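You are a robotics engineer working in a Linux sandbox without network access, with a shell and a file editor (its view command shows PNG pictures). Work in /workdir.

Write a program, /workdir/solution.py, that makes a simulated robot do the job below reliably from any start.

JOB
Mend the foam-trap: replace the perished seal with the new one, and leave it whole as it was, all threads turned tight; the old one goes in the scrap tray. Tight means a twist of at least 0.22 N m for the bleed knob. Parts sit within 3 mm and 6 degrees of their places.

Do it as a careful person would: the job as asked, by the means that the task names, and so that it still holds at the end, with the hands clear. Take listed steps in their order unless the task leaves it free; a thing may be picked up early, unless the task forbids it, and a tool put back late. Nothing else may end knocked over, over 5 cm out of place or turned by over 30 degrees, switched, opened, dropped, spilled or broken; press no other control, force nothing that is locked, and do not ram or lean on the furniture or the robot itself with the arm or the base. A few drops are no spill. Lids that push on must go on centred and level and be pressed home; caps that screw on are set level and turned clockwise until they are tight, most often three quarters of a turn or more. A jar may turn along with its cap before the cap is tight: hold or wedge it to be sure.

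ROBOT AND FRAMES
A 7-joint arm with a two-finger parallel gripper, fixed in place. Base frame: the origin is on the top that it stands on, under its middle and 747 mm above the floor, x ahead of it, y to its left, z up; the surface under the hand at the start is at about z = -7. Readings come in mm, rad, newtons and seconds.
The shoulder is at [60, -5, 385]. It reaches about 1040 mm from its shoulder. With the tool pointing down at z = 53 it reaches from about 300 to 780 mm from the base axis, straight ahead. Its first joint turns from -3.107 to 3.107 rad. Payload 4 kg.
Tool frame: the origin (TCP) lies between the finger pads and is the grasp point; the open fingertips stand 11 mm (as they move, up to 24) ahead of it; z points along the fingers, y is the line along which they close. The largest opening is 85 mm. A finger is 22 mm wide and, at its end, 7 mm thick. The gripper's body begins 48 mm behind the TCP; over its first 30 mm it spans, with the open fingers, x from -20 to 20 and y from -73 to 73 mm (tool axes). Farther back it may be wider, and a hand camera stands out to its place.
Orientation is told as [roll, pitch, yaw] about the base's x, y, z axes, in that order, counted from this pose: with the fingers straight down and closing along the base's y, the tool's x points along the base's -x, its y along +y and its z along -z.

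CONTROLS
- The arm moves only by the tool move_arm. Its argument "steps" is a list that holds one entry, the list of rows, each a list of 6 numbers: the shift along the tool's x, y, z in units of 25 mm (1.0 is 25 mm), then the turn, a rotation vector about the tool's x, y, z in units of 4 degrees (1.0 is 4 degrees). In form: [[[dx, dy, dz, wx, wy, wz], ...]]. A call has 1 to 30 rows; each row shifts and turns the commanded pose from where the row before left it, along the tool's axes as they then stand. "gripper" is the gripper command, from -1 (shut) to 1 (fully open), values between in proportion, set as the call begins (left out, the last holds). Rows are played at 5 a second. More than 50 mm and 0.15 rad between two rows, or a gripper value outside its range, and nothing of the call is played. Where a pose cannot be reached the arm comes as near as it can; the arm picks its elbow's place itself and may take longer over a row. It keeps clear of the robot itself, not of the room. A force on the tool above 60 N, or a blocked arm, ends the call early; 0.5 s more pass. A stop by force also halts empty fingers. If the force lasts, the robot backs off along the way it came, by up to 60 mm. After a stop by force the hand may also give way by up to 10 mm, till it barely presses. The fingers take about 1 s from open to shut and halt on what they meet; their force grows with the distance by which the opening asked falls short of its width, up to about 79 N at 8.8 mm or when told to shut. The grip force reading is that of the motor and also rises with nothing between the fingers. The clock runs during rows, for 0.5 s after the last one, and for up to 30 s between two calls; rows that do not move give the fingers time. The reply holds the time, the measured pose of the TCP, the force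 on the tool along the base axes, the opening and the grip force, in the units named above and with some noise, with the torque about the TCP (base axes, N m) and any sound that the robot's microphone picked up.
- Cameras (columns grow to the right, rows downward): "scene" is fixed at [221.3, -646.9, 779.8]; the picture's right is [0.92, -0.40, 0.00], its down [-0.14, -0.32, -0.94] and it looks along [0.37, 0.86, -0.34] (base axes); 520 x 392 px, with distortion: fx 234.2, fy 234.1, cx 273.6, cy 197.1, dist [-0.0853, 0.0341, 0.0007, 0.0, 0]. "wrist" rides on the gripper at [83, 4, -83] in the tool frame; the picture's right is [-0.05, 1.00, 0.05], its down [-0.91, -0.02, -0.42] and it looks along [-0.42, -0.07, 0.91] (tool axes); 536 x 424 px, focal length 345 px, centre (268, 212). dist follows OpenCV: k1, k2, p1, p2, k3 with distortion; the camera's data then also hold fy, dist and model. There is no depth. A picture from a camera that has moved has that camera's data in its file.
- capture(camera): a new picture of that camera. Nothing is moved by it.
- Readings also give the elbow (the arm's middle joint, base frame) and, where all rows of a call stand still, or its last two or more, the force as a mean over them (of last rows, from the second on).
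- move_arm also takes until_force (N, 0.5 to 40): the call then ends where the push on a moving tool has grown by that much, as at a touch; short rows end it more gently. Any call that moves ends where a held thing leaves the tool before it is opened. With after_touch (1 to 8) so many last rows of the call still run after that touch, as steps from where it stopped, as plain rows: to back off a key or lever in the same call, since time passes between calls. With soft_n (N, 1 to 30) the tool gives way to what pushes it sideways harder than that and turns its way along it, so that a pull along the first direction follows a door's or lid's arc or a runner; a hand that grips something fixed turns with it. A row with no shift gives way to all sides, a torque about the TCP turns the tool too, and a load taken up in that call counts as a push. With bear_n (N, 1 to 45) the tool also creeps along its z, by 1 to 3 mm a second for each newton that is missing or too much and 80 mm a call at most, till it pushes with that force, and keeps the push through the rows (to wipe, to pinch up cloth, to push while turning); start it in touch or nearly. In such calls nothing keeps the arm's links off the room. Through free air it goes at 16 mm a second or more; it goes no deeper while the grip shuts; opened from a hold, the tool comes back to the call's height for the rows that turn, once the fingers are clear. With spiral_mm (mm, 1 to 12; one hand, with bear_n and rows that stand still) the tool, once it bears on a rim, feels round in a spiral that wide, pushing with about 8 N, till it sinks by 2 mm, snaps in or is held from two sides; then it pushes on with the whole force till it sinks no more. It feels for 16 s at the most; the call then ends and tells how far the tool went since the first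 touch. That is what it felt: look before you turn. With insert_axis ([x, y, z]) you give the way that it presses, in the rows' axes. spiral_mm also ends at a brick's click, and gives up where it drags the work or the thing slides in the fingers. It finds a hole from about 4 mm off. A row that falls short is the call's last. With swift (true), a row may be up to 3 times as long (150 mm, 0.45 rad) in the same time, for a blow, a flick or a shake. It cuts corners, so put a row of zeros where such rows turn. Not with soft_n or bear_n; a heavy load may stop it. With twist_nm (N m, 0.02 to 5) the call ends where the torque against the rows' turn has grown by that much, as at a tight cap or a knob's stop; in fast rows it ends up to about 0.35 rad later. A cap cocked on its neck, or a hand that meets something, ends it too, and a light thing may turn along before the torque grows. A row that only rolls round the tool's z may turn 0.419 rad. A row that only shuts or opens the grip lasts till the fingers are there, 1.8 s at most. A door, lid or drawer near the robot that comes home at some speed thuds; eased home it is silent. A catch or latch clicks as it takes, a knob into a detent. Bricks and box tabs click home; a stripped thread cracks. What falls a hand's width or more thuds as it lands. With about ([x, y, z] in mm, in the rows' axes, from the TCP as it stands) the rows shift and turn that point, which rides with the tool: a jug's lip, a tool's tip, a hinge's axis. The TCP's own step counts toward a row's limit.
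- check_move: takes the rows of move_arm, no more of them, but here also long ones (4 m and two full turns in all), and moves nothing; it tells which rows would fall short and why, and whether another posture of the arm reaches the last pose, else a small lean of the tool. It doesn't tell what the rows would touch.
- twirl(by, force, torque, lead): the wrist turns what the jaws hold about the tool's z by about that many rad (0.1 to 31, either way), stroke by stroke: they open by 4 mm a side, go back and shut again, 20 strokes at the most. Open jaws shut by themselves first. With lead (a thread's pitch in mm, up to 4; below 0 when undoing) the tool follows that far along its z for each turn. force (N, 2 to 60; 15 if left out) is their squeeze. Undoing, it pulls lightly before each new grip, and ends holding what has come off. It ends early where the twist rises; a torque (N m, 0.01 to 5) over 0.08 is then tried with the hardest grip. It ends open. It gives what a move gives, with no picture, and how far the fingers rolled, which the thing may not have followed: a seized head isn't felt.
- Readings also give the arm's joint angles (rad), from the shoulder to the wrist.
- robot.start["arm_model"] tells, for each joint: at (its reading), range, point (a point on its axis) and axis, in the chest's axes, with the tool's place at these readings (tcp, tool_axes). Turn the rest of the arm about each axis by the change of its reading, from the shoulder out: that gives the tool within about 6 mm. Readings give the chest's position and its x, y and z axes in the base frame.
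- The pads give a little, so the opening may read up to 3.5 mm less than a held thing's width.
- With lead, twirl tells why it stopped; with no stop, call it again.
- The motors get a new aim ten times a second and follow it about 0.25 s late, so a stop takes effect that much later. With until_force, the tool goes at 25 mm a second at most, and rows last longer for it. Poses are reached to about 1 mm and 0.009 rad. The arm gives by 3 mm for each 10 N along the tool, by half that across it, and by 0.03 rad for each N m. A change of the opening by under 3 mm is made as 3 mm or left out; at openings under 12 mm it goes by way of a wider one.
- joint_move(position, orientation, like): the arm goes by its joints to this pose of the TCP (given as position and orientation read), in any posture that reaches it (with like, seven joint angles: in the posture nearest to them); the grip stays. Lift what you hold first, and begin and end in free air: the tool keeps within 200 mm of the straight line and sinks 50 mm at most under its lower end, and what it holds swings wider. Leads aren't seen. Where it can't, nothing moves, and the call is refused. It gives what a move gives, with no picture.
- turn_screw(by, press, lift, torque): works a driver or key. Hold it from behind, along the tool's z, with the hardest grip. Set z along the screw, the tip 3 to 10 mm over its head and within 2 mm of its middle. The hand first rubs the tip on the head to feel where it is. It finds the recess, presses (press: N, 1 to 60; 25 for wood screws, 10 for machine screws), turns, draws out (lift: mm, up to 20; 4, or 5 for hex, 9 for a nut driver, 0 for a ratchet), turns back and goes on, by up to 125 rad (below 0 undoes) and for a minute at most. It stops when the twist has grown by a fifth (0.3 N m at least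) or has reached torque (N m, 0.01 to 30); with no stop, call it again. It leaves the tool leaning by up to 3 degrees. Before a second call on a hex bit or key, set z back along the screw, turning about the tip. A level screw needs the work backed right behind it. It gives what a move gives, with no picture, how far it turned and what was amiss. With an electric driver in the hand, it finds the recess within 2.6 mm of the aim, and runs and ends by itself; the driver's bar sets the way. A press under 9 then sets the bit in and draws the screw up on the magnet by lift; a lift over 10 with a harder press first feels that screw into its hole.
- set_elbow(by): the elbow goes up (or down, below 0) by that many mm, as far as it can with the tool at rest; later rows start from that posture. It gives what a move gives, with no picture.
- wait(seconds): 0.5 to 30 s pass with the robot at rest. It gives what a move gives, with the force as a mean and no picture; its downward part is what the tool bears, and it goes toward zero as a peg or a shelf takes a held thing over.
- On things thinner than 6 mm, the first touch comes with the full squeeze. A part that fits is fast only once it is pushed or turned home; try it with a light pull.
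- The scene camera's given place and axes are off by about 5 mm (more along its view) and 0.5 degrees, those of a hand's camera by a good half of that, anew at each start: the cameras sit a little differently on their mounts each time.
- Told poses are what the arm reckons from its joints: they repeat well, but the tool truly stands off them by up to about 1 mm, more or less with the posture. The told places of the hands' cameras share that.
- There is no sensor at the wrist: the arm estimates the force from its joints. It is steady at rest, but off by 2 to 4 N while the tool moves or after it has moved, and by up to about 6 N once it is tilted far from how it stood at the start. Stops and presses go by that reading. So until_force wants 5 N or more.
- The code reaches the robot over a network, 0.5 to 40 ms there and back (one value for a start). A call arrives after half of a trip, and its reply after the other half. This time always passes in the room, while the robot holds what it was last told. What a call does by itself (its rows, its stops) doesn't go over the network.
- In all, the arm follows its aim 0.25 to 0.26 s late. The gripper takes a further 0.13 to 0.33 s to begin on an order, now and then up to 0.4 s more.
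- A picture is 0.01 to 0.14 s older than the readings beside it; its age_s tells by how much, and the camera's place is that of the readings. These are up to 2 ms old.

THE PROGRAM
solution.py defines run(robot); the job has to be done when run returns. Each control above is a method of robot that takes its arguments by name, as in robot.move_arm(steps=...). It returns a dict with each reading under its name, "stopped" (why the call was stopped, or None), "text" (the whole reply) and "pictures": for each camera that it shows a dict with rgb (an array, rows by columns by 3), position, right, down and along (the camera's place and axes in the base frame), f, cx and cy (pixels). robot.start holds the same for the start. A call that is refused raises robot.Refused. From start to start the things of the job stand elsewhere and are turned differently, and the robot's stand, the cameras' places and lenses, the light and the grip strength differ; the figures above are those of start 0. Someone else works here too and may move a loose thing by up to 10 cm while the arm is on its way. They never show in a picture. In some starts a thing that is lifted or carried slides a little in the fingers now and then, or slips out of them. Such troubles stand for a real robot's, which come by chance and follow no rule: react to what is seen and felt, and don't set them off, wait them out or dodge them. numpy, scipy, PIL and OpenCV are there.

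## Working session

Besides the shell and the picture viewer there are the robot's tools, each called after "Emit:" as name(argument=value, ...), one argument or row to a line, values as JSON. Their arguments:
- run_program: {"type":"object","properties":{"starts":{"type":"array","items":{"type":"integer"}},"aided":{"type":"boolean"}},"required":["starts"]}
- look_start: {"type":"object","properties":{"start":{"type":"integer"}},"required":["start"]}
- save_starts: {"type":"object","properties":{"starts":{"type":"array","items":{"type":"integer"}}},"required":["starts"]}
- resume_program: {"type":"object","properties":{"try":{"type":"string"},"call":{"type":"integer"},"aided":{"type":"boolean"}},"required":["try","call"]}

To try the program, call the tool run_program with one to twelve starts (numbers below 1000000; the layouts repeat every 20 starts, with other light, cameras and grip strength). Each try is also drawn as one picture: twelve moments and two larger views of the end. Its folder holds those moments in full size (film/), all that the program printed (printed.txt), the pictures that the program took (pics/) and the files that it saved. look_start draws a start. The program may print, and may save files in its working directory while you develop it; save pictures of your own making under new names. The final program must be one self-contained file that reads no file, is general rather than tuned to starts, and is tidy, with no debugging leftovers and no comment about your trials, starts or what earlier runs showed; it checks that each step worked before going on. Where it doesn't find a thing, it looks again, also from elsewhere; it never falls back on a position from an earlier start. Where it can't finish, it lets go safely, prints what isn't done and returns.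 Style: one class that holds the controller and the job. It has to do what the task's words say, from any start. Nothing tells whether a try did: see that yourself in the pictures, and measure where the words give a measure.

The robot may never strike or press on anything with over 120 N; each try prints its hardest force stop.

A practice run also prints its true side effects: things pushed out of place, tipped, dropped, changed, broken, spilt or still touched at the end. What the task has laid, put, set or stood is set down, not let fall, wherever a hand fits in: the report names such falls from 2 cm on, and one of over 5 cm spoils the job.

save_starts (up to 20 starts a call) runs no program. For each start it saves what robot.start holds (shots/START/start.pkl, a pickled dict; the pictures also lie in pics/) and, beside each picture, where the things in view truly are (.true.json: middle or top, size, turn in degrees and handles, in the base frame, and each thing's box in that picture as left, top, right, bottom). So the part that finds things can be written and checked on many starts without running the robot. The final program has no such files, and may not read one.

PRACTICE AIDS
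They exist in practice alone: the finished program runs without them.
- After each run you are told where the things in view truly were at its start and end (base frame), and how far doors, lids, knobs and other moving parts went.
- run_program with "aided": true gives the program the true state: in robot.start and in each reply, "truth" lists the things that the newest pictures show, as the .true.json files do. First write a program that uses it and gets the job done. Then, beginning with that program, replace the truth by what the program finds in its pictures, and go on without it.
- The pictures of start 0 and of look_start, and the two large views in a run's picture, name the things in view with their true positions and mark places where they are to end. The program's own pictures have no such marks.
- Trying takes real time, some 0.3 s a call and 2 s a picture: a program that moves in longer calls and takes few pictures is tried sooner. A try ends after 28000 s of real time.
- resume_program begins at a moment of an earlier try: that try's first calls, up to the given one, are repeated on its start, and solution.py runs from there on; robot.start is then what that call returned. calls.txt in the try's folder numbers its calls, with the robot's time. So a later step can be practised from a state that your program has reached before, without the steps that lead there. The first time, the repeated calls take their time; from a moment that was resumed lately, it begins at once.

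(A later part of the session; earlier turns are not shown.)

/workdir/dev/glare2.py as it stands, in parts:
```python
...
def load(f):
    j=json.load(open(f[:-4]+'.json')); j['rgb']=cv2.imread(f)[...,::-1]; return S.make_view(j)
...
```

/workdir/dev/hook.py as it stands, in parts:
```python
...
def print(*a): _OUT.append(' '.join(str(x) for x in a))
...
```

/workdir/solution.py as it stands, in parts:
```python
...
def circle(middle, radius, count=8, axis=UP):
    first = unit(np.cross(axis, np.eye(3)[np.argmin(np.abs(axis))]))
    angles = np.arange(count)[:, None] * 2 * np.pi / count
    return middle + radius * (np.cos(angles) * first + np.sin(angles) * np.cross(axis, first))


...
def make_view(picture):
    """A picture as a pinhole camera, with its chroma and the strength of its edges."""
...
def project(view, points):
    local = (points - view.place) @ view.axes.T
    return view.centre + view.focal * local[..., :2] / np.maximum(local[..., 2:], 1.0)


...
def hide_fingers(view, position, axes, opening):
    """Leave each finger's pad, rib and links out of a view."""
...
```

```bash
cd /workdir && cat src/c_job.py
```

```text
    def without_trap(self, view):
        hide(view, np.vstack([circle(self.trap, 45), circle(self.trap + 200 * UP, 34)]))
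        return view

    def look_around(self, side, out, lean):
        spot = self.trap + out * level(azimuth(self.trap) + side)
        return self.without_trap(self.look_down(spot, side, 400, lean))

    def survey(self):
        """Find the tray and the new seal, looking farther out if need be, and map the table."""
        self.set_jaws(85)
        near = [self.look_around(side, 150, LEAN) for side in (1.75, 0, -1.75)]
        views = near + [self.look_around(side, 0, 0.0) for side in (-0.8, 0.8)]
        self.wood = table_chroma(near, self.trap)

        def found(some, axes=(UP,), least_score=0.28):
            return (self.spot_tray(some, self.trap, 480)
                    and self.spot(NEW_SEAL, some, self.trap, 480, axes, 0.5, least_score))

        if not (found(near) or found(views)):
            far = [self.look_around(side, 150, LEAN + 0.25) for side in (2.3, 1.4, 0.6, -0.6, -1.4, -2.3)]
            views += far
            if not (found(far) or found(views) or found(views, resting_axes(NEW_SEAL), 0.2)):
                raise RuntimeError("the new seal or the scrap tray was not found")
            self.unfold()
        cells, seal = grid(self.trap, MAP_REACH, CELL), self.loose[NEW_SEAL.name].place
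        seen = bare_votes(views, cells, self.wood)[1] > 0.5
        known = ((apart(cells, self.trap) < 115) | (apart(cells, seal) < 42) | (self.off_tray(cells) < 35)
                 | ndimage.binary_fill_holes(seen) & ~seen)
        clutter = clutter_map(near, cells, self.wood) & clutter_map(views, cells, self.wood) & ~known
        self.room = ndimage.distance_transform_edt(~ndimage.binary_opening(clutter, np.ones((3, 3)))) * CELL
        for view in views:
            hide(view, circle(seal + 6 * UP, 32))
        self.first_views = views

    def survey_again(self):
        """New views from the places of the first ones."""
        self.set_jaws(85)
        return [self.without_trap(self.look_from(*first.pose)) for first in self.first_views]

    def off_tray(self, points):
        return tray_gap(points, self.tray.middle, self.tray.turn)

    def spot_tray(self, views, near, reach):
        tray = find_tray(views, near, reach, self.trap, self.wood)
        if tray.score > 0.33:
            self.tray = tray
        return tray.score > 0.33

    def spot(self, part, views, near, reach, axes, least_merit, least_score=0.1):
        """Look for a part at rest on the table or in the tray, and note its place if it is there.

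        Where the place is all but known the outline is enough; a wider search wants the colour too.
        """
        places = grid(at_height(near, self.trap[2]), reach, 3.0 if reach > 150 else 1.4).reshape(-1, 3)
        places[:, 2] += TRAY.floor * (self.off_tray(places) < 0)
        wide = reach > 50
        if wide:
            taken = [thing.place for thing in self.loose.values() if thing.part is not part]
            for other in taken + self.duds + [self.trap]:
                places = places[apart(places, other) > 30]
            if self.room is not None:
                fringe = circle(0, 36) if part in VIVID else np.zeros(3)
                places = places[self.room_at(places[:, None] + fringe).max(1) > part.radius]
            places = places[stands_out(part, views, places, self.wood)]
        thing = find_part(part, views, places, axes, self.wood, 0.3 * wide)
        found = thing.merit > least_merit and thing.score > least_score
        if found:
            self.loose[part.name] = thing
        return found

    def spot_again(self, thing):
        """Look for a part close to where it was; one that may have fallen, in every way it can lie."""
        part, views = thing.part, [self.look()]
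        if thing.fallen:
            return any(self.spot(part, views, thing.place, reach, resting_axes(part), least_merit)
                       for reach, least_merit in ((4, 0.85), (15 + part.height / 4, 0.5)))
        return any(self.spot(part, views, thing.place, reach, [UP], 0.66) for reach in (8, 120))

    def spot_on_rod(self, part, view, play=0.3, least_match=0.25):
        """How far over its seat a part is seen on the rod; None if it is not there.

        Glare can wash the colour out, so a very clear outline counts by itself.
        """
        feet = self.trap + np.outer(part.seat + np.arange(-3, 14, 0.5), UP)
        foot, _ = likeliest(part, [view], feet, UP, self.wood, 0.0)
        fit = fit_part(part, [view], foot, UP, shifts(play, play, 4))
        coloured = part is TUBE or colour_share(part, [view], fit.foot, UP, self.wood) > 0.2
        seen = fit.match > (least_match if coloured else 0.65)
        return fit.foot[2] - self.trap[2] - part.seat if seen else None

    def search(self, part):
        """Find a part again that is not where it was: on the rod, or anywhere on the table."""
        self.loose.pop(part.name, None)
        if part in self.stack:
            self.stack.remove(part)
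        self.set_jaws(85)
        if self.spot_on_rod(part, self.look_down(self.trap, 1.2, 320), 2.0, 0.4) is not None:
            self.stack.append(part)
            return
        for _ in range(2):
            views = self.survey_again()
            self.spot_tray(views, self.tray.middle, 150)
            changes = [news(*pair, self.trap[2]) for pair in zip(views, self.first_views)]
            if self.spot(part, changes, self.trap, 560, resting_axes(part), 0.31, least_score=0.06):
                return
            self.duds.clear()
        raise RuntimeError(f"the {part.name} is lost")

    # ------------------------------------------------------------ keeping clear

    def room_at(self, points):
        return sample(self.room, ((points - self.trap)[..., 1::-1] + MAP_REACH) / CELL)

    def balls(self, position, heading, lean, opening):
        """The hand at a pose, and what it holds, as balls in the base frame."""
        balls = hand_balls(opening)
        if self.held:
            radius, slide = self.held.part.radius, leeway(self.held.part) - 20
            balls = np.vstack([balls, np.append(self.held.foot + (radius - slide) * self.held.up, radius)])
        return np.column_stack([position + balls[:, :3] @ attitude(heading, lean).T, balls[:, 3]])

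    def gaps(self, balls, target=None):
        """How far each ball is beside and above each thing: first the clutter, then the known
        things other than a part that is reached for."""
        middles = balls[..., :3]
        things = [(self.room_at(middles), CLUTTER_HEIGHT),
                  (np.abs(self.off_tray(middles)), TRAY.height)]
        tiers = BODY + [(part.radius, part.seat + part.height) for part in self.stack]
        things += [(apart(middles, self.trap) - radius, top) for radius, top in tiers]
        things += [(apart(middles, thing.place) - thing.part.radius, thing.part.height)
                   for thing in self.loose.values() if thing.part is not target]
        rise = middles[..., 2] - self.trap[2]
        return np.array([(beside, rise - top) for beside, top in things]).swapaxes(0, 1) - balls[..., 3]

    def awkwardness(self, part, pose, width, entry):
        """How cramped the hand is at a pose and how strained the arm, coming from `entry` above."""
        position, heading, lean = pose
        gaps = self.gaps(np.vstack([self.balls(*pose, opening) for opening in (width, gape(width))]), part)
        cramp = (max(0.0, 30 - gaps[0, 0].min()) / 22) ** 2
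        if apart(position, self.trap) > 25:
            cramp += (max(0.0, 12 - gaps.max(0)[1:].min()) / 10) ** 2
        if abs(lean) < 0.2:
            turn = 0.3 * abs(wrap(heading - azimuth(position)))
        else:
            turn = 0.08 * abs(self.unwound(position, heading) - self.heading)
        path = self.route(position + entry * UP, heading, lean) + [pose]
        carried_high = self.held is not None and path[0][0][2] >= HIGH
        return 1.5 * self.strain(path) + turn + cramp + carried_high

    def best_grip(self, part, place, axis, entry, fetches=0):
        """The least awkward grip. One that only fetches the part has to be better by far, and
        the more so the more often it has been fetched."""
        grips = [working_grip(part, azimuth(place) + side) for side in SIDES if axis[2] > 0.5]
        if part not in self.stack:
            grips += makeshift_grips(part, axis)
        for grip in grips:
            misses = sum(abs(wrap(miss.heading - grip.heading)) + abs(miss.lean - grip.lean) < 0.3
                         for miss in self.misses)
            grip.cost = 1.5 * (grip.makeshift * grip.up[2] * (1 + fetches) + misses) + self.awkwardness(
                part, (place + grip.tcp, grip.heading, grip.lean), grip.width, entry)
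        return min(grips, key=lambda grip: grip.cost)

    def best_heading(self, foot, entry):
        """The cost and heading with which best to bring the held part down on `foot`, leaving it handy."""
        def cost(heading):
            part, pose = self.held.part, self.carry_pose(foot, heading)
            axis = attitude(*pose[1:]) @ self.held.axis
            later = self.best_grip(part, foot, axis, entry).cost if axis[2] < 0.5 else 0.0
            return self.awkwardness(part, pose, self.held.width, entry) + later

        return min((cost(heading), heading) for heading in azimuth(foot) + SIDES)

    def free_spots(self):
        """Places near the trap and in easy reach, the best first, each with the room that it lacks."""
        spots = grid(self.trap, 320, 10).reshape(-1, 3)
        gaps = [self.room_at(spots) - 130, apart(spots, self.trap) - 175, self.off_tray(spots) - 90,
                90 - np.abs(apart(spots, SHOULDER) - 520)]
        gaps += [2 * (apart(spots, thing.place) - 115) for thing in self.loose.values()]
        gaps += [apart(spots, dud) - 80 for dud in self.duds]
        lack = (apart(spots, self.trap) / 110) ** 4 - np.minimum(gaps, 0).sum(0)
        for _ in range(4):
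            best = lack.argmin()
            yield spots[best], lack[best]
            lack[apart(spots, spots[best]) < 80] = np.inf

    def route(self, goal, heading, lean):
        """The corners of a path over what is in the way: a low one, unless the arm would strain."""
        places = np.linspace(at_height(self.aim, 0), at_height(goal, 0), 25)
        poses = list(zip(places, np.linspace(self.heading, self.unwound(goal, heading), 25),
                         np.linspace(self.lean, lean, 25)))
        beside, above = self.gaps(np.array([self.balls(*pose, self.opening) for pose in poses]))
        needed = ((beside < 12) * (12 - above)).max((0, 2))
        heights = np.maximum(np.linspace(self.aim[2], goal[2], 25), needed)
        if not self.held:
            heights = np.maximum(heights, min(heights.max(), 200))
        corners = [0]
        while corners[-1] < 24:
            ahead = np.arange(corners[-1] + 1, 25)
            slopes = (heights[ahead] - heights[corners[-1]] - 4) / (ahead - corners[-1])
            corners.append(ahead[slopes.argmax()])
        low = [(at_height(places[i], heights[i]), *poses[i][1:]) for i in corners]
        low = low[int(heights[0] == self.aim[2]):] + [(goal, heading, lean)] * int(heights[-1] > goal[2])
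        high = [(at_height(places[i], HIGH), *poses[i][1:]) for i in (0, 24)] + [(goal, heading, lean)]
        effort = self.strain(low)
        return high if effort > 0.7 and self.strain(high) < effort - 0.2 else low

    def travel(self, *pose):
        """Go to a pose clear of everything, feeling the way where the map leaves no room for the
        hand. If the arm falls short, it backs off, unfolds and goes once more."""
        cramped = self.gaps(self.balls(*pose, self.opening))[0, 0].min() < 0
        for _ in range(2):
            for corner in self.route(*pose):
                last = (self.aim, self.heading, self.lean)
                if not self.move(*corner, **({"until_force": 15} if cramped else {})):
                    break
            else:
                return
            self.move(*last)
            self.move(at_height(self.aim, max(self.aim[2], HIGH)))
            self.unfold()
        raise InterruptedError("the arm does not reach where it has to")

    # ------------------------------------------------------------ taking a part

    def close_on(self, part, place, grip):
        """Come down round a part from right above it, and close on it."""
        self.misses.append(grip)
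        self.move(place + grip.tcp, step=5.0, until_force=10)
        if (self.position - place - grip.tcp)[2] > 4:
            raise InterruptedError("the fingers met something on their way to it")
        self.set_jaws(grip.width - part.squeeze)
        if self.grip_force < 16:
            self.set_jaws(grip.width - part.squeeze - 3)
        self.note_grip(part, place, grip)
        self.misses.clear()

    def note_grip(self, part, place, grip):
        if not self.grips(grip.width):
            raise InterruptedError("the fingers missed it")
        self.held = Record(part=part, width=grip.width, makeshift=grip.makeshift,
                           axis=grip.axis @ self.aim_axes, up=unit(grip.up @ self.aim_axes * [1, 0, 1]),
                           foot=(place + grip.foot - self.aim) @ self.aim_axes * [1, 0, 1])

    def inspect_grip(self):
        """See how the held part sits, and tell whether it has slid or tipped between the pads.

        One picture tells a shift across the line of sight well, but depth and tip poorly: those
        are taken from it only where the part has plainly moved.
        """
        part, views = self.held.part, [self.look()]
        foot, axis, sideways = self.held_foot(), self.axes @ self.held.up, self.axes[:, 1]
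        ray = unit(foot + part.height * axis - views[0].place)
        across = np.cross(sideways, ray)
        freedoms = np.array([[*2 * across, 0, 0, 0], [*sideways, 0, 0, 0], [*3 * ray, 0, 0, 0],
                             [0, 0, 0, *sideways / 40]])

        def guess(tip):
            tipped = Rotation.from_rotvec(tip * sideways).apply(axis)
            middle = foot + (part.hold + 8) * (axis - tipped) - (leeway(part) - 20) / 2 * UP
            feet = grid(middle, 7 + 0.35 * leeway(part), 0.8, across, ray)
            return (*likeliest(part, views, feet, tipped, self.wood, 0.0), tipped)

        fit = fit_part(part, views, guess(0.0)[0], axis, freedoms[:3])
        if fit.match < 0.5 or abs((fit.foot - foot) @ across) > 2:
            start, _, tipped = max(map(guess, np.radians(np.arange(-12, 13, 3))), key=lambda found: found[1])
            other = fit_part(part, views, start, tipped, freedoms)
            if other.match > fit.match + 0.2:
                fit = other
        if fit.match < 0.3:
            return False
        slide = (fit.foot - foot) @ across
        moved = abs(slide) > 2 or abs((fit.foot - foot) @ ray) > 4.5 or norm(fit.axis - axis) > 0.07
        if not moved:
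            fit.foot, fit.axis = foot + slide * across, axis
        self.held.foot = (fit.foot - self.position) @ self.axes * [1, 0, 1]
        self.held.up = unit(fit.axis @ self.axes * [1, 0, 1])
        return moved or abs(slide) > 1.2

    def carry_pose(self, foot, heading):
        """The hand's pose that stands the held part upright on `foot`."""
        lean = np.arctan2(self.held.up[0], -self.held.up[2])
        return foot - attitude(heading, lean) @ self.held.foot, heading, lean

    def held_foot(self):
        return self.position + self.axes @ self.held.foot

    def held_height(self):
        """How high over the table the held part's foot is."""
        return self.held_foot()[2] - self.trap[2]

    def lift_clear(self):
        """Raise the held part till it is higher than the rod."""
        return self.move(self.aim + (ROD_TOP + leeway(self.held.part) - self.held_height()) * UP, step=10)

    def reach_knob(self, grip):
        """Set the open fingers round the knob; tells how far over its seat that is seen."""
        rise = self.spot_on_rod(KNOB, self.look())
        for side in (0.5, -0.5):
            if rise is None:
                self.move(self.aim, grip.heading + side)
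                rise = self.spot_on_rod(KNOB, self.look())
        if rise is None:
            raise InterruptedError("it is not on the rod")
        self.move(self.trap + (KNOB.seat + rise) * UP + grip.tcp, grip.heading, 0.0, step=15)
        return rise

    def unscrew(self, grip):
        """Turn the knob till it comes off its thread. One that has only settled on the thread's
        end binds there, so it is first turned in a little."""
        stop = ""
        for bout in range(9):
            if self.reach_knob(grip) > THREAD.length / 2 and (stop or bout == 0):
                self.read(self.robot.twirl(by=2, force=30, torque=TIGHT, lead=THREAD.pitch))
            stop = self.read(self.robot.twirl(by=-20, force=50, torque=2 * TIGHT, lead=-THREAD.pitch))
            if "come off" in stop:
                self.note_grip(KNOB, self.position - grip.tcp, grip)
                return
        raise RuntimeError("the bleed knob does not come off")

    def take_off(self, part):
        """Draw the topmost part off the rod."""
        place, entry = self.trap + part.seat * UP, ROD_TOP + 25 - part.seat - part.hold
        self.set_jaws(gape(2 * part.radius))
        grip = self.best_grip(part, place, UP, entry)
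        self.travel(place + grip.tcp + entry * UP, grip.heading, grip.lean)
        if part is KNOB:
            self.unscrew(grip)
        else:
            self.close_on(part, place, grip)
        if not self.lift_clear():
            raise InterruptedError("it sticks on the rod")
        self.stack.remove(part)
        if part is KNOB:
            self.move(self.aim, grip.heading)    # unscrewing leaves the wrist wound up

    def pick_up(self, part):
        """Take a part from the table, once a look from right above finds it under the fingers.
        One that has fallen over is first turned and set down again until it stands."""
        fetches = 0
        for _ in range(12):
            thing = self.loose[part.name]
            entry = 22 + (max(part.height, 2 * part.radius) if thing.fallen else part.height - part.hold)
            grip = self.best_grip(part, thing.place, thing.axis, entry, fetches)
            self.set_jaws(gape(grip.width))
            self.travel(thing.place + grip.tcp + entry * UP, grip.heading, grip.lean)
            if not self.spot_again(thing):
                self.duds.append(thing.place)
                self.search(part)
                continue
            seen = self.loose[part.name]
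            if apart(seen.place, thing.place) < 6 and norm(seen.axis - thing.axis) < 0.25:
                self.move(seen.place + grip.tcp + (entry - 12) * UP)
                self.close_on(part, seen.place, grip)
                del self.loose[part.name]
                self.duds.clear()
                if not grip.makeshift:
                    self.move(self.aim + (leeway(part) + 10) * UP, step=15)
                    return
                fetches += grip.up[2]
                self.move(self.aim + 70 * UP, step=15)
                self.park(part)
        raise RuntimeError(f"the {part.name} could not be picked up")

    # ------------------------------------------------------------ putting a part

    def let_go(self):
        """Open the fingers and draw them up clear of the part."""
        held, self.held = self.held, None
        self.set_jaws(gape(held.width))
        self.move(self.aim + (held.part.height - held.part.hold + 22) * UP, step=15)

    def set_down(self, part, place):
        """Lower the held part till it stands, let go, and see that it stays.

        One that lands early has met something or has slid in the fingers; a second place tells which.
        """
        makeshift = self.held.makeshift
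        landed = not self.move(at_height(self.aim, place[2]), step=2.5, until_force=6)
        early = (self.held_foot() - place)[2]
        if not landed or early > (25 if makeshift else 14):
            self.held.foot -= landed * early * self.held.up
            self.duds.append(place)
            raise InterruptedError("it found no footing")
        self.let_go()
        if not self.spot_again(Record(part=part, place=place, fallen=makeshift)):
            raise InterruptedError("it did not stay where it was put")

    def park(self, part):
        """Set the held part down on a free place from which it can be taken again."""
        options = []
        for place, lack in self.free_spots():
            cost, heading = self.best_heading(place, 45)
            if self.held.makeshift:
                cost += self.best_grip(part, place, UP, 45).cost
            options.append((cost + lack / 40, heading, place))
            if cost < 1.2:
                break
        _, heading, place = min(options, key=lambda option: option[0])
        self.travel(*self.carry_pose(place + 45 * UP, heading))
        self.set_down(part, place)

    def set_aside(self):
        """Lift the held part clear of wherever it is, and park it."""
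        part = self.held.part
        self.lift_clear()
        if part in self.stack:
            self.stack.remove(part)
        self.park(part)

    def scrap(self, part):
        """Lay a part in the tray, once a look from right above finds the tray under it."""
        for _ in range(4):
            place = self.tray.middle + TRAY.floor * UP
            _, heading = self.best_heading(place, 45)
            for above in (45, 150):
                self.travel(*self.carry_pose(place + above * UP, heading))
                if self.spot_tray([self.look()], place, 130):
                    break
            else:
                break
            if apart(self.tray.middle, place) < 10:
                self.set_down(part, place)
                return
        self.tray.score = 0.0
        raise InterruptedError("the scrap tray is not where it was")

    def slide_down(self, rest):
        """Lower the held part over the rod's tip and along it; tell whether it stops at `rest`."""
        for depth, step, force in ((ROD_TOP - 9, 2.0, 9), (rest + 10, 5.0, 16), (rest - 12, 2.0, 12)):
            way = depth - self.held_height()
            if way < -1 and not self.move(self.aim + way * UP, step=step, until_force=force):
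                return self.held_height() < rest + self.held.part.slack
        return False

    def thread_bites(self):
        """Start the held knob on its thread, and tell by a light pull whether that has taken."""
        foot, heading = self.aim + self.aim_axes @ self.held.foot, self.heading
        self.move(*self.carry_pose(foot, heading - 1.0))
        if not self.move(self.aim + 7 * UP, step=1.5, until_force=10):
            return True
        self.move(*self.carry_pose(foot + 3 * UP, heading))
        return False

    def fit(self, part):
        """Thread a part onto the rod and down to its seat, feeling round wherever it catches."""
        rest = part.seat + (THREAD.length if part is KNOB else 0)
        _, heading = self.best_heading(self.trap + rest * UP, ROD_TOP + leeway(part) - rest)
        self.travel(*self.carry_pose(self.trap + (ROD_TOP + leeway(part)) * UP, heading))
        self.inspect_grip()
        self.move(*self.carry_pose(self.trap + (ROD_TOP + 6) * UP, heading), step=5, until_force=10)
        caught, nudges = np.inf, []
        while not (self.slide_down(rest) and (part is not KNOB or self.thread_bites())):
            afresh = self.held_height() < caught - 4
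            if afresh:
                caught = self.held_height()
                nudges = list(np.diff([np.zeros(3), *circle(0, 1.1, 6), *circle(0, 2.2, 11)], axis=0))
            self.move(self.aim + 4 * UP)
            if afresh and self.inspect_grip():
                self.move(*self.carry_pose(self.trap + self.held_height() * UP, heading))
            elif nudges:
                self.move(self.aim + nudges.pop(0))
            else:
                raise InterruptedError("it does not go down to its seat")
        self.let_go()
        self.stack.append(part)
        seen = fit_part(part, [self.look()], self.trap + rest * UP, UP, shifts(1.5, 1.5, 0.3))
        self.move(at_height(self.aim, max(self.aim[2], self.trap[2] + ROD_TOP + 45)), step=20)
        if seen.match < 0.25 and self.spot_on_rod(part, self.look(), 1.5) is None:
            raise InterruptedError("it is not seen on its seat")

    def tighten(self):
        """Turn the knob down till it takes the twist and is seen to sit on the top plate."""
        grip, twist = working_grip(KNOB, azimuth(self.trap)), 0.0
        for _ in range(9):
            if self.reach_knob(grip) < 2.5 and twist > TIGHT / 2:
                self.set_jaws(gape(grip.width))
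                return
            stop = self.read(self.robot.twirl(by=20, force=30, torque=TIGHT, lead=THREAD.pitch))
            slipped = re.search(r"at about ([\d.]+) N m", stop)
            twist = float(slipped[1]) if slipped else TIGHT * ("rose to the torque" in stop)
        raise InterruptedError("it does not turn tight")

    def screw_on(self, part):
        self.fit(part)
        self.tighten()

    # ------------------------------------------------------------ the job

    def transfer(self, part, put):
        """Take a part and put it somewhere; after a setback, find it and start afresh."""
        aside = False
        for _ in range(8):
            try:
                if aside:
                    self.set_aside()
                    if put == self.park:
                        return
                if not (self.tray.score or self.spot_tray(self.survey_again(), self.trap, 480)):
                    raise RuntimeError("the scrap tray is lost")
                (self.take_off if part in self.stack else self.pick_up)(part)
                put(part)
                return
            except InterruptedError as setback:
                print(f"The {part.name}: {setback}; trying again.")
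                aside = self.held is not None
                if not aside:
                    self.search(part)
                thing = self.loose.get(part.name)
                if part is OLD_SEAL and thing and self.off_tray(thing.place) < -10:
                    return
        raise RuntimeError(f"the {part.name} could not be put in its place")

    def prepare(self, tries=2):
        """Find and measure the things; if that fails, start afresh."""
        self.camera_shift, self.camera_turn = np.zeros(3), np.zeros(3)
        try:
            self.find_trap()
            self.calibrate()
            self.survey()
        except RuntimeError as setback:
            if tries == 1:
                raise
            print(f"Looking round: {setback}; trying again.")
            self.withdraw()
            self.set_jaws(85)
            self.prepare(tries - 1)

    def mend(self):
        """Do the whole job; where that fails, let go safely and tell what is left."""
        steps = [(part, self.park, "taken off") for part in (KNOB, PLATE, TUBE, FLOAT)]
        steps += [(OLD_SEAL, self.scrap, "put in the scrap tray")]
        steps += [(part, self.fit, "fitted") for part in (NEW_SEAL, FLOAT, TUBE, PLATE)]
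        steps += [(KNOB, self.screw_on, "screwed tight")]
        try:
            self.prepare()
            while steps:
                self.transfer(*steps[0][:2])
                steps.pop(0)
            print("The foam-trap is mended.")
        except (RuntimeError, self.robot.Refused) as trouble:
            print(f"Stopped: {trouble}.")
            print("Not done:", ", ".join(f"{part.name} {result}" for part, _, result in steps))
        self.withdraw()

    def withdraw(self):
        """Set down what the fingers still hold, and take the hand up out of the way."""
        with suppress(InterruptedError, RuntimeError):
            if self.held:
                self.set_aside()
        with suppress(InterruptedError):
            if self.held:
                self.move(self.aim - (self.held_height() + 10) * UP, step=4.0, until_force=8)
                self.let_go()
        self.move(at_height(self.aim, max(self.aim[2], HIGH)))


def run(robot):
    FoamTrapJob(robot).mend()
```

```bash
cd /workdir && ls && ls dev | head -100 && ls -d */ && ls -t tries 2>/dev/null | head -15
```

```text
dev
pics
runs
shots
solution.py
src
start0
base.py
build.sh
cam.py
chk.py
chk2.py
curve.py
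ed.py
elb.py
exp1.py
f2.py
f3.py
fake.py
final_v27.py
final_v33.py
final_v42.py
final_v43.py
final_v55.py
final_v59.py
glare.pkl
glare.py
glare2.py
hook.py
ik.py
m_scene0.png
m_scene1.png
m_wrist0.png
m_wrist1.png
main1.py
main2.py
main3.py
main4.py
main5.py
main6.py
main7.py
main8.py
main9.py
maps.pkl
maps.py
maps2.pkl
maps2.py
maps2_old.pkl
maps3.py
maps4.py
marg.py
mast.py
mont.py
moved.py
moves.py
probe.py
prof.py
qs.py
rec.py
res.sh
room.py
seq.py
show.py
snap.py
src_v15
src_v18
src_v24
src_v27
src_v42
src_v43
src_v55
src_v59
sum.py
t.png
t1.py
t10.py
t11.py
t12.py
t13.py
t14.py
t15.py
t16.py
t17.py
t18.py
t19.py
t2.png
t2.py
t20.py
t21.py
t22.py
t23.py
t3.png
t3.py
t4.py
t5.py
t6.py
t7.py
t8.py
t9.py
tile.py
tr.sh
util.py
dev/
pics/
runs/
shots/
src/
start0/
```

```bash
cd /workdir && ls -t runs | head -15; cat dev/maps4.py; echo ------; cat dev/maps3.py; echo -----; cat dev/maps2.py; echo ----; cat dev/seq.py; cat dev/room.py; cat dev/mast.py; ls runs/059_start120 runs/059_start120/pics | head -60
```

```text
059_start120
059_start3001
059_start608
059_start604
059_start50011
059_start129
059_start619
059_start612
059_start605
059_start615
059_start616
059_start606
057_start3000
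057_start50014
057_start50011
import pickle,cv2,numpy as np,sys
sys.path.insert(0,'/workdir')
old=dict(pickle.load(open('dev/maps2_old.pkl','rb'))); new=dict(pickle.load(open('dev/maps2.pkl','rb')))
ims=[]
for r in sorted(new,key=lambda r:int(r.split('start')[1])%20):
    a,b=old.get(r,new[r])[1][2]==0,new[r][1][2]==0
    im=np.full(a.shape+(3,),255,np.uint8); im[a&b]=(60,60,60); im[a&~b]=(0,170,0); im[b&~a]=(0,0,255); im[(new[r][1][2]>130)&~a]=(255,220,170)
    im=cv2.resize(im[::-1,::-1],(180,180),interpolation=cv2.INTER_AREA); cv2.circle(im,(90,90),48,(255,0,0),1); cv2.putText(im,r[14:],(2,12),0,0.4,(0,255,255),1); ims.append(im)
ims+=[ims[0]*0]*(-len(ims)%10)
cv2.imwrite('dev/t2.png',np.vstack([np.hstack(ims[i:i+10]) for i in range(0,len(ims),10)]))
------
import sys,json
sys.path.insert(0,'/workdir/dev')
from maps2 import *
res=dict(pickle.load(open('dev/maps2.pkl','rb')))
rows=[]
for name in sys.argv[1:]:
    run='runs/'+name; _,_,room,st=res[run][1]; trap=st['trap']
    im=cv2.applyColorMap(np.clip(room*1.5,0,255).astype(np.uint8),cv2.COLORMAP_VIRIDIS); im[room==0]=(0,0,120)
    im=cv2.resize(im[::-1,::-1],(240,240))
    fs=sorted(f for f in glob.glob(run+'/pics/*_wrist.png') if not f.split('/')[-1].startswith('000'))
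    zs=[json.load(open(f[:-4]+'.json'))['position'][2] for f in fs]
    k=[i for i in range(9,len(fs)-5) if min(zs[i:i+3])>505 and max(zs[i+3:i+5])<500][0]
    views=[make_view(pic(f)) for f in fs[k:k+5]]
    A=attitude(azimuth(trap)-0.8); P=at_height(trap,400)
    R=views[3].axes@A; t=(views[3].place-P)@A; print(name,t.round(1),st['wood'].round(2))
    ims=[im]
    for v,f in zip(views,fs[k:]):
        a=v.axes.T@R; hide_fingers(v,v.place-a@t,a,85); hide(v,np.vstack([circle(trap,45),circle(trap+200*UP,34)]))
        p=cv2.imread(f); p[v.open==0]=p[v.open==0]//2+(100,0,0)
        m=~colour_mask(v,'wood',st['wood'])&(v.open>0); p[m]=p[m]//2+(0,100,0); p[m&sharp_mask(v,9)]=(0,0,255); p[~m&sharp_mask(v,5,0.08)&(v.open>0)]=(255,0,255)
        ims.append(cv2.resize(p,(303,240),interpolation=cv2.INTER_AREA))
    rows.append(np.hstack(ims))
cv2.imwrite('dev/t2.png',np.vstack(rows))
-----
import sys,json
sys.path.insert(0,'/workdir/dev')
from maps import *
def truth(s):
    T={}
    for k in range(s%20,80,20):
        for f in glob.glob('shots/%d/**/*.true.json'%k,recursive=True):
            j=json.load(open(f))
            for t in (j if isinstance(j,list) else j.get('things',j.get('truth',[]))): T.setdefault(t['name'],t)
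    return T
def pic(f):
    p=json.load(open(f[:-4]+'.json')); p['rgb']=cv2.imread(f)[...,::-1]; return p
def one2(run):
    s=int(run.split('start')[1]); T=truth(s)
    g=lambda n: np.array(T[n].get('centre',T[n].get('top')),float)
    trap=g('top plate')-163*UP
    fs=sorted(f for f in glob.glob(run+'/pics/*_wrist.png') if not f.split('/')[-1].startswith('000'))
    zs=[json.load(open(f[:-4]+'.json'))['position'][2] for f in fs]
    k=[i for i in range(9,len(fs)-5) if min(zs[i:i+3])>505 and max(zs[i+3:i+5])<500]
    if not k: return None
    views=[make_view(pic(f)) for f in fs[k[0]:k[0]+5]]
    A=attitude(azimuth(trap)-0.8); P=at_height(trap,400)
    R=views[3].axes@A; t=(views[3].place-P)@A
    if norm(t-[83,4,-83])>15: return None
    for v in views:
        a=v.axes.T@R; hide_fingers(v,v.place-a@t,a,85)
    st=dict(trap=trap,wood=table_chroma(views[:3],trap),tray=Record(middle=g('scrap tray'),turn=np.radians(T['scrap tray'].get('turn',T['scrap tray'].get('yaw',0)))),loose={'new seal':Record(place=g('seal'))})
    out=[]
    for k in range(2):
        if k:
            for v in views: hide(v,np.vstack([circle(st['trap'],45),circle(st['trap']+200*UP,34)]))
        c,cells=room_of(views,st)
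        lab,n=ndimage.label(c); room=ndimage.distance_transform_edt(~c)*CELL
        size=np.bincount(lab.ravel()); big=ndimage.distance_transform_edt(~(c&(size[lab]>400)))*CELL
        blobs=[(int(size[i]),int(apart(cells[lab==i],st['trap']).min()),int(big[lab==i].max())) for i in range(1,n+1) if size[i]<=400 and apart(cells[lab==i],st['trap']).min()<400 and big[lab==i].max()>60]
        ok=(room>130)&(apart(cells,st['trap'])>175)&(apart(cells,st['trap'])<320)&(abs(apart(cells,SHOULDER)-520)<90)
        out.append((blobs,int(ok.sum()*0.16),room.astype(np.float32),st))
    return run,out
if __name__=='__main__':
    print(truth(0)['scrap tray'])
    runs=[r for r in sorted(glob.glob('runs/*')) if r[5:8] in ('027','028','033','042','043','055','056')]
    res=[r for r in Pool(2).map(one2,runs) if r]
    pickle.dump(res,open('dev/maps2.pkl','wb'))
    print(len(runs),len(res),'with blobs',sum(bool(o[0][0]) for r,o in res),sum(bool(o[1][0]) for r,o in res))
    for run,o in res:
        if o[1][0] or o[0][1]-o[1][1]>15 or o[1][1]<170: print(run,len(o[0][0]),o[0][1],'->',o[1][:2])
----
import sys,glob,cv2,json,numpy as np
ims=[]
for spec in sys.argv[1:]:
    run,a,b=spec.split(':'); run='runs/'+run
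    calls=[l.split() for l in open(run+'/calls.txt')]
    caps=[int(c[0]) for c in calls if c[-1]=='capture']
    fs=sorted(f for f in glob.glob(run+'/pics/*.png') if not f.split('/')[-1].startswith('000'))
    for k in range(int(a),min(int(b),len(fs))):
        j=json.load(open(fs[k][:-4]+'.json')); print(k,caps[k],calls[caps[k]-1][1],fs[k][-13:],np.round(j['position']),np.round(j['along'],2))
        im=cv2.resize(cv2.imread(fs[k]),(335,265),interpolation=cv2.INTER_AREA); cv2.putText(im,'%s %d #%d'%(run[14:],k,caps[k]),(3,14),0,0.5,(255,255,255),1); ims.append(im)
ims+=[ims[0]*0]*(-len(ims)%5)
cv2.imwrite('dev/t2.png',np.vstack([np.hstack(ims[i:i+5]) for i in range(0,len(ims),5)]))
import sys,pickle,cv2,glob,numpy as np
sys.path.insert(0,'/workdir')
import solution as S
run=sys.argv[1]
d=pickle.load(open(run+'/snap.pkl','rb')); st=pickle.loads(d[min(d)])
room=st['room'].astype(float)
im=cv2.applyColorMap(np.clip(room*1.5,0,255).astype(np.uint8),cv2.COLORMAP_VIRIDIS); im[room==0]=(0,0,90)
im=cv2.resize(im,(636,636),interpolation=cv2.INTER_NEAREST)
def px(p): return tuple(((np.array(p)-st['trap'])[1::-1]/1204*636+318).astype(int).tolist())
cv2.circle(im,px(st['trap']),8,(255,255,255),2); cv2.circle(im,px(st['tray'].middle),25,(200,200,200),2); cv2.circle(im,px(st['loose']['new seal'].place),8,(255,0,0),2)
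for r in (430,610): cv2.circle(im,px(S.SHOULDER),int(r/1204*636),(255,255,255),1)
im=im[::-1,::-1]
log=pickle.load(open(run+'/log.pkl','rb'))
pics=[cv2.resize(cv2.imdecode(l['pic']['rgb'],1)[...,::-1],(402,318),interpolation=cv2.INTER_AREA) for l in log if l['ctx'][-1].startswith('survey')][:5]
pics.append(cv2.resize(cv2.imread(run+'/pics/000_scene.png'),(402,318)))
cv2.imwrite('dev/t2.png',np.hstack([im,np.vstack([np.hstack(pics[:3]),np.hstack(pics[3:])])]))
print(st['wood'])
import re,glob,numpy as np,sys,pickle
M=np.array([-55,160.])
for d in sorted(glob.glob('runs/%s_*'%sys.argv[1])):
    out=[]; notes=[]
    for l in open(d+'/trace.txt'):
        m=re.match(r'\s+#(\d+) (\w+) .* q (\[.*?\])',l)
        if m:
            q=eval(m[3]); e=np.array([60,0])+421*np.sin(q[1])*np.array([np.cos(q[0]),np.sin(q[0])])
            dd=np.linalg.norm(e-M)
            if dd<125: out.append('%s%s:%d'%(m[1],m[2][0],dd))
            for w in ('blocked','out of reach','joint_move','too hard'):
                if w in l: notes.append(m[1]+' '+w)
    T=pickle.load(open(d+'/log.pkl','rb'))[-1]['truth']
    print(d,' '.join(out),notes); print('    ',{k:(v.get('centre'),v.get('tilt')) for k,v in T.items() if 'seal' in k}, 'max tilt', max(v.get('tilt',0) for k,v in T.items() if k in('float','sight tube','top plate','bleed knob','seal')))
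runs/059_start120:
calls.txt
film
film.png
log.pkl
pics
printed.txt
snap.pkl
solution.py
trace.txt

runs/059_start120/pics:
000_scene.json
000_scene.png
000_wrist.json
000_wrist.png
004_wrist.json
004_wrist.png
007_wrist.json
007_wrist.png
009_wrist.json
009_wrist.png
012_wrist.json
012_wrist.png
014_wrist.json
014_wrist.png
017_wrist.json
017_wrist.png
020_wrist.json
020_wrist.png
022_wrist.json
022_wrist.png
025_wrist.json
025_wrist.png
027_wrist.json
027_wrist.png
038_wrist.json
038_wrist.png
040_wrist.json
040_wrist.png
043_wrist.json
043_wrist.png
045_wrist.json
045_wrist.png
048_wrist.json
048_wrist.png
052_wrist.json
052_wrist.png
056_wrist.json
056_wrist.png
062_wrist.json
062_wrist.png
076_wrist.json
076_wrist.png
089_wrist.json
089_wrist.png
103_wrist.json
103_wrist.png
119_wrist.json
119_wrist.png
```

```bash
cd /workdir && python - <<'E'
import cv2,numpy as np,glob,json
ims=[]
for r in ['059_start120','059_start129','059_start604','059_start612','059_start3001','059_start50011']:
    f=sorted(glob.glob('runs/%s/pics/*_wrist.png'%r))[12]
    im=cv2.imread(f)[-130:]
    cv2.putText(im,r,(3,14),0,0.5,(255,255,255),1)
    ims.append(im)
cv2.imwrite('dev/t2.png',np.vstack([np.hstack(ims[i:i+2]) for i in range(0,6,2)]))
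E
grep -n -m30 "" runs/059_start612/trace.txt | cut -c1-260; grep -n "blocked" runs/059_start612/trace.txt | cut -c1-400
```

```text
1:    #1 joint_move 3.7 [-316.1, 136.4, 449.9] F [1.6, 1.6, 0.3] Mz -0.08 w 85.2 0.2 q [2.756, 0.211, -0.042, 1.477, 0.009, 1.454, -0.005]  
2:        @1 swing (2.79,400,450) -> None 
3:    #2 joint_move 6.5 [-33.8, 34.1, 650.3] F [1.4, 1.3, 1.1] Mz 0.01 w 85.2 0.1 q [2.616, -0.606, 0.009, 1.443, -0.063, 1.96, 0.148]  
4:        @2 swing (2.79,100,650,0.35) -> None 
5:    #3 joint_move 10.9 [97.3, 93.2, 650.1] F [0.7, 0.4, -0.2] Mz -0.03 w 85.2 0.1 q [1.183, -0.604, 0.007, 1.443, -0.003, 1.955, 0.016]  
6:        @3 swing (1.19,100,650,0.35) -> None 
7:    #4 joint_move 13.8 [210.6, 380.8, 420.0] F [1.1, 0.8, -0.1] Mz 0.0 w 85.2 0.1 q [1.134, 0.248, -0.075, 1.527, 0.021, 1.368, -0.019]  
8:        @4 swing (1.19,409.20,420) -> None 
9:      @4 unfold () -> None 
10:    #5 move_arm 17.1 [32.6, 410.0, 340.7] F [2.3, 0.7, 0.2] Mz -0.11 w 85.2 0.1 q [1.295, 0.346, -0.457, 1.698, 0.168, 1.134, 1.038]  
11:    #7 move_arm 21.9 [33.1, 410.3, 340.2] F [1.0, 0.5, 0.1] Mz 0.14 w 85.2 0.1 q [1.642, 0.304, 0.016, 1.717, -0.01, 1.115, -1.185]  
12:      @8 likeliest (bleed knob,None) -> ([ 29.69 412.62 176.  ],0.36)  TRUE [ 30. 414. 169.] tilt 0
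13:      @8 fit_part (bleed knob) -> {foot=[ 29.05 411.52 174.12] axis=[0. 0. 1.] match=0.52}  TRUE [ 30. 414. 169.] tilt 0
14:      @8 sight_plate (view) -> {foot=[ 29.84 411.13 151.18] match=0.84} 
15:      @8 sight_plate (view) -> {foot=[ 29.03 416.14 151.63] match=0.86} 
16:    @8 find_trap () -> None 
17:    #9 move_arm 23.8 [29.2, 411.3, 231.9] F [1.2, 1.2, 0.4] Mz 0.07 w 85.2 0.1 q [1.581, 0.469, -0.084, 1.876, 0.052, 0.805, -0.846]  
18:      @10 sight_plate (view) -> {foot=[ 28.5  415.53 152.23] match=0.89} 
19:    #11 move_arm 27.1 [28.9, 411.4, 232.2] F [1.9, 1.1, 0.1] Mz 0.01 w 85.2 0.1 q [1.712, 0.457, 0.099, 1.89, -0.066, 0.791, -2.234]  
20:      @12 sight_plate (view) -> {foot=[ 32.09 415.89 152.15] match=0.87} 
21:    #13 move_arm 28.0 [29.0, 411.4, 232.3] F [1.1, 1.4, -0.9] Mz 0.03 w 85.2 0.0 q [1.712, 0.457, 0.099, 1.89, -0.066, 0.791, -2.231] STOP stopped in row 1: the arm was blocked (arm near the robot's body); the commanded pose is now the measured one EX {'sto
22:      @14 sight_plate (view) -> {foot=[ 31.98 415.89 152.08] match=0.86} 
23:    #15 move_arm 29.2 [29.4, 411.4, 303.0] F [0.7, 1.3, -1.3] Mz -0.08 w 85.2 0.0 q [1.723, 0.353, 0.108, 1.78, -0.044, 1.011, -2.253]  EX {'stops so far': 1}
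24:      @16 sight_plate (view) -> {foot=[ 31.57 415.93 151.4 ] match=0.85} 
25:    #17 move_arm 35.1 [28.3, 411.2, 302.1] F [0.4, 1.4, -0.3] Mz 0.04 w 85.2 0.1 q [1.199, 0.435, -0.627, 1.756, 0.29, 1.051, 0.515]  EX {'stops so far': 1}
26:      @18 sight_plate (view) -> {foot=[ 28.91 411.91 151.95] match=0.84} 
27:    #19 move_arm 38.6 [28.7, 411.7, 232.2] F [1.6, 1.7, 0.0] Mz -0.01 w 85.2 0.0 q [1.021, 0.672, -0.951, 1.859, 0.663, 0.963, 1.674]  EX {'stops so far': 1}
28:      @20 sight_plate (view) -> {foot=[ 32.59 411.34 151.44] match=0.87} 
29:    #21 move_arm 41.4 [28.7, 412.1, 231.7] F [1.7, 2.4, 0.0] Mz 0.21 w 85.2 0.1 q [0.698, 0.836, -1.004, 1.801, 0.246, 0.895, 1.546]  EX {'stops so far': 1}
30:      @22 sight_plate (view) -> {foot=[ 32.66 411.11 150.78] match=0.84} 
21:    #13 move_arm 28.0 [29.0, 411.4, 232.3] F [1.1, 1.4, -0.9] Mz 0.03 w 85.2 0.0 q [1.712, 0.457, 0.099, 1.89, -0.066, 0.791, -2.231] STOP stopped in row 1: the arm was blocked (arm near the robot's body); the commanded pose is now the measured one EX {'stops so far': 1}
```

View /workdir/dev/t2.png

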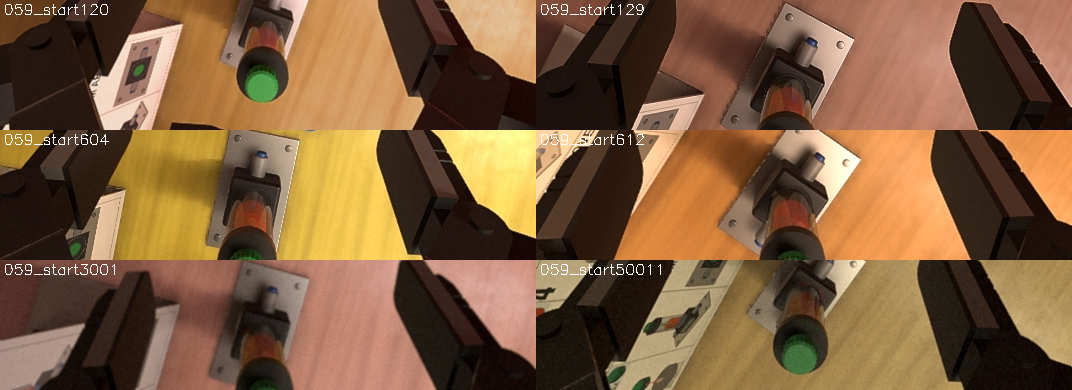

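```bash
cd /workdir && python - <<'E'
import cv2,numpy as np,glob,json,sys,pickle
sys.path.insert(0,'.')
import solution as S
ims=[]
for r in ['059_start120','059_start50011','059_start129','059_start604']:
    log=pickle.load(open('runs/%s/log.pkl'%r,'rb'))
    l=[l for l in log if l['ctx'][-1].startswith('survey')][0]
    if not ims: print(l.keys(), {k:(v if k not in('pic','truth') else None) for k,v in l.items()})
    p=dict(l['pic']); p['rgb']=cv2.imdecode(p['rgb'],1)
    ims.append((r,l,p))
pickle.dump(ims,open('/tmp/ims.pkl','wb'))
E
```

```text
dict_keys(['n', 'cam', 'pic', 'truth', 'ctx', 'position', 'axes', 'opening', 'aim', 'shift', 'turn', 'wood', 'trap', 'held']) {'n': 29, 'cam': 'wrist', 'pic': None, 'truth': None, 'ctx': ['mend:', 'prepare:', 'survey:'], 'position': array([338. , 260.9, 399.6]), 'axes': array([[-0.71049586,  0.59713888, -0.37231814],
       [ 0.52789177,  0.80213592,  0.2791205 ],
       [ 0.46532345,  0.00177028, -0.88513894]]), 'opening': 84.7, 'aim': array([338.74140624, 260.67287314, 399.86      ]), 'shift': array([ 0.04330165, -0.93880444, -2.99277298]), 'turn': array([ 0.00208721, -0.00133353,  0.00120387]), 'wood': array([0.34247023, 0.53613067], dtype=float32), 'trap': array([415.39662384, 131.38005638,  -7.75036294]), 'held': None}
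```

```bash
cd /workdir && cat > /tmp/palm.py <<'E'
import cv2,numpy as np,glob,json,sys,pickle
sys.path.insert(0,'.')
import solution as S
from scipy.spatial.transform import Rotation
out=[]
for r,l,p in pickle.load(open('/tmp/ims.pkl','rb')):
    v=S.make_view(p); v.place+=l['axes']@l['shift']; v.axes=Rotation.from_rotvec(l['axes']@l['turn']).apply(v.axes)
    S.hide_fingers(v,l['position'],l['axes'],l['opening'])
    im=np.vstack([p['rgb'][...,::-1],np.full((80,536,3),255,np.uint8)]).copy()
    cs,_=cv2.findContours((v.open==0).astype(np.uint8),0,1); cv2.drawContours(im,cs,-1,(255,0,0),1)
    for x,z,c in((20,-48,(0,0,255)),(37.5,-72,(0,255,0)),(30,-60,(255,0,255))):
        px=S.project(v,l['position']+np.array([(x,y,z) for y in range(-40,41,10)])@l['axes'].T)
        for q in px: cv2.circle(im,tuple(q.round().astype(int).tolist()),2,c,-1)
    out.append(im[260:])
cv2.imwrite('dev/t2.png',np.vstack([np.hstack(out[i:i+2]) for i in (0,2)]))
E
python /tmp/palm.py
```

```text
(no output)
```

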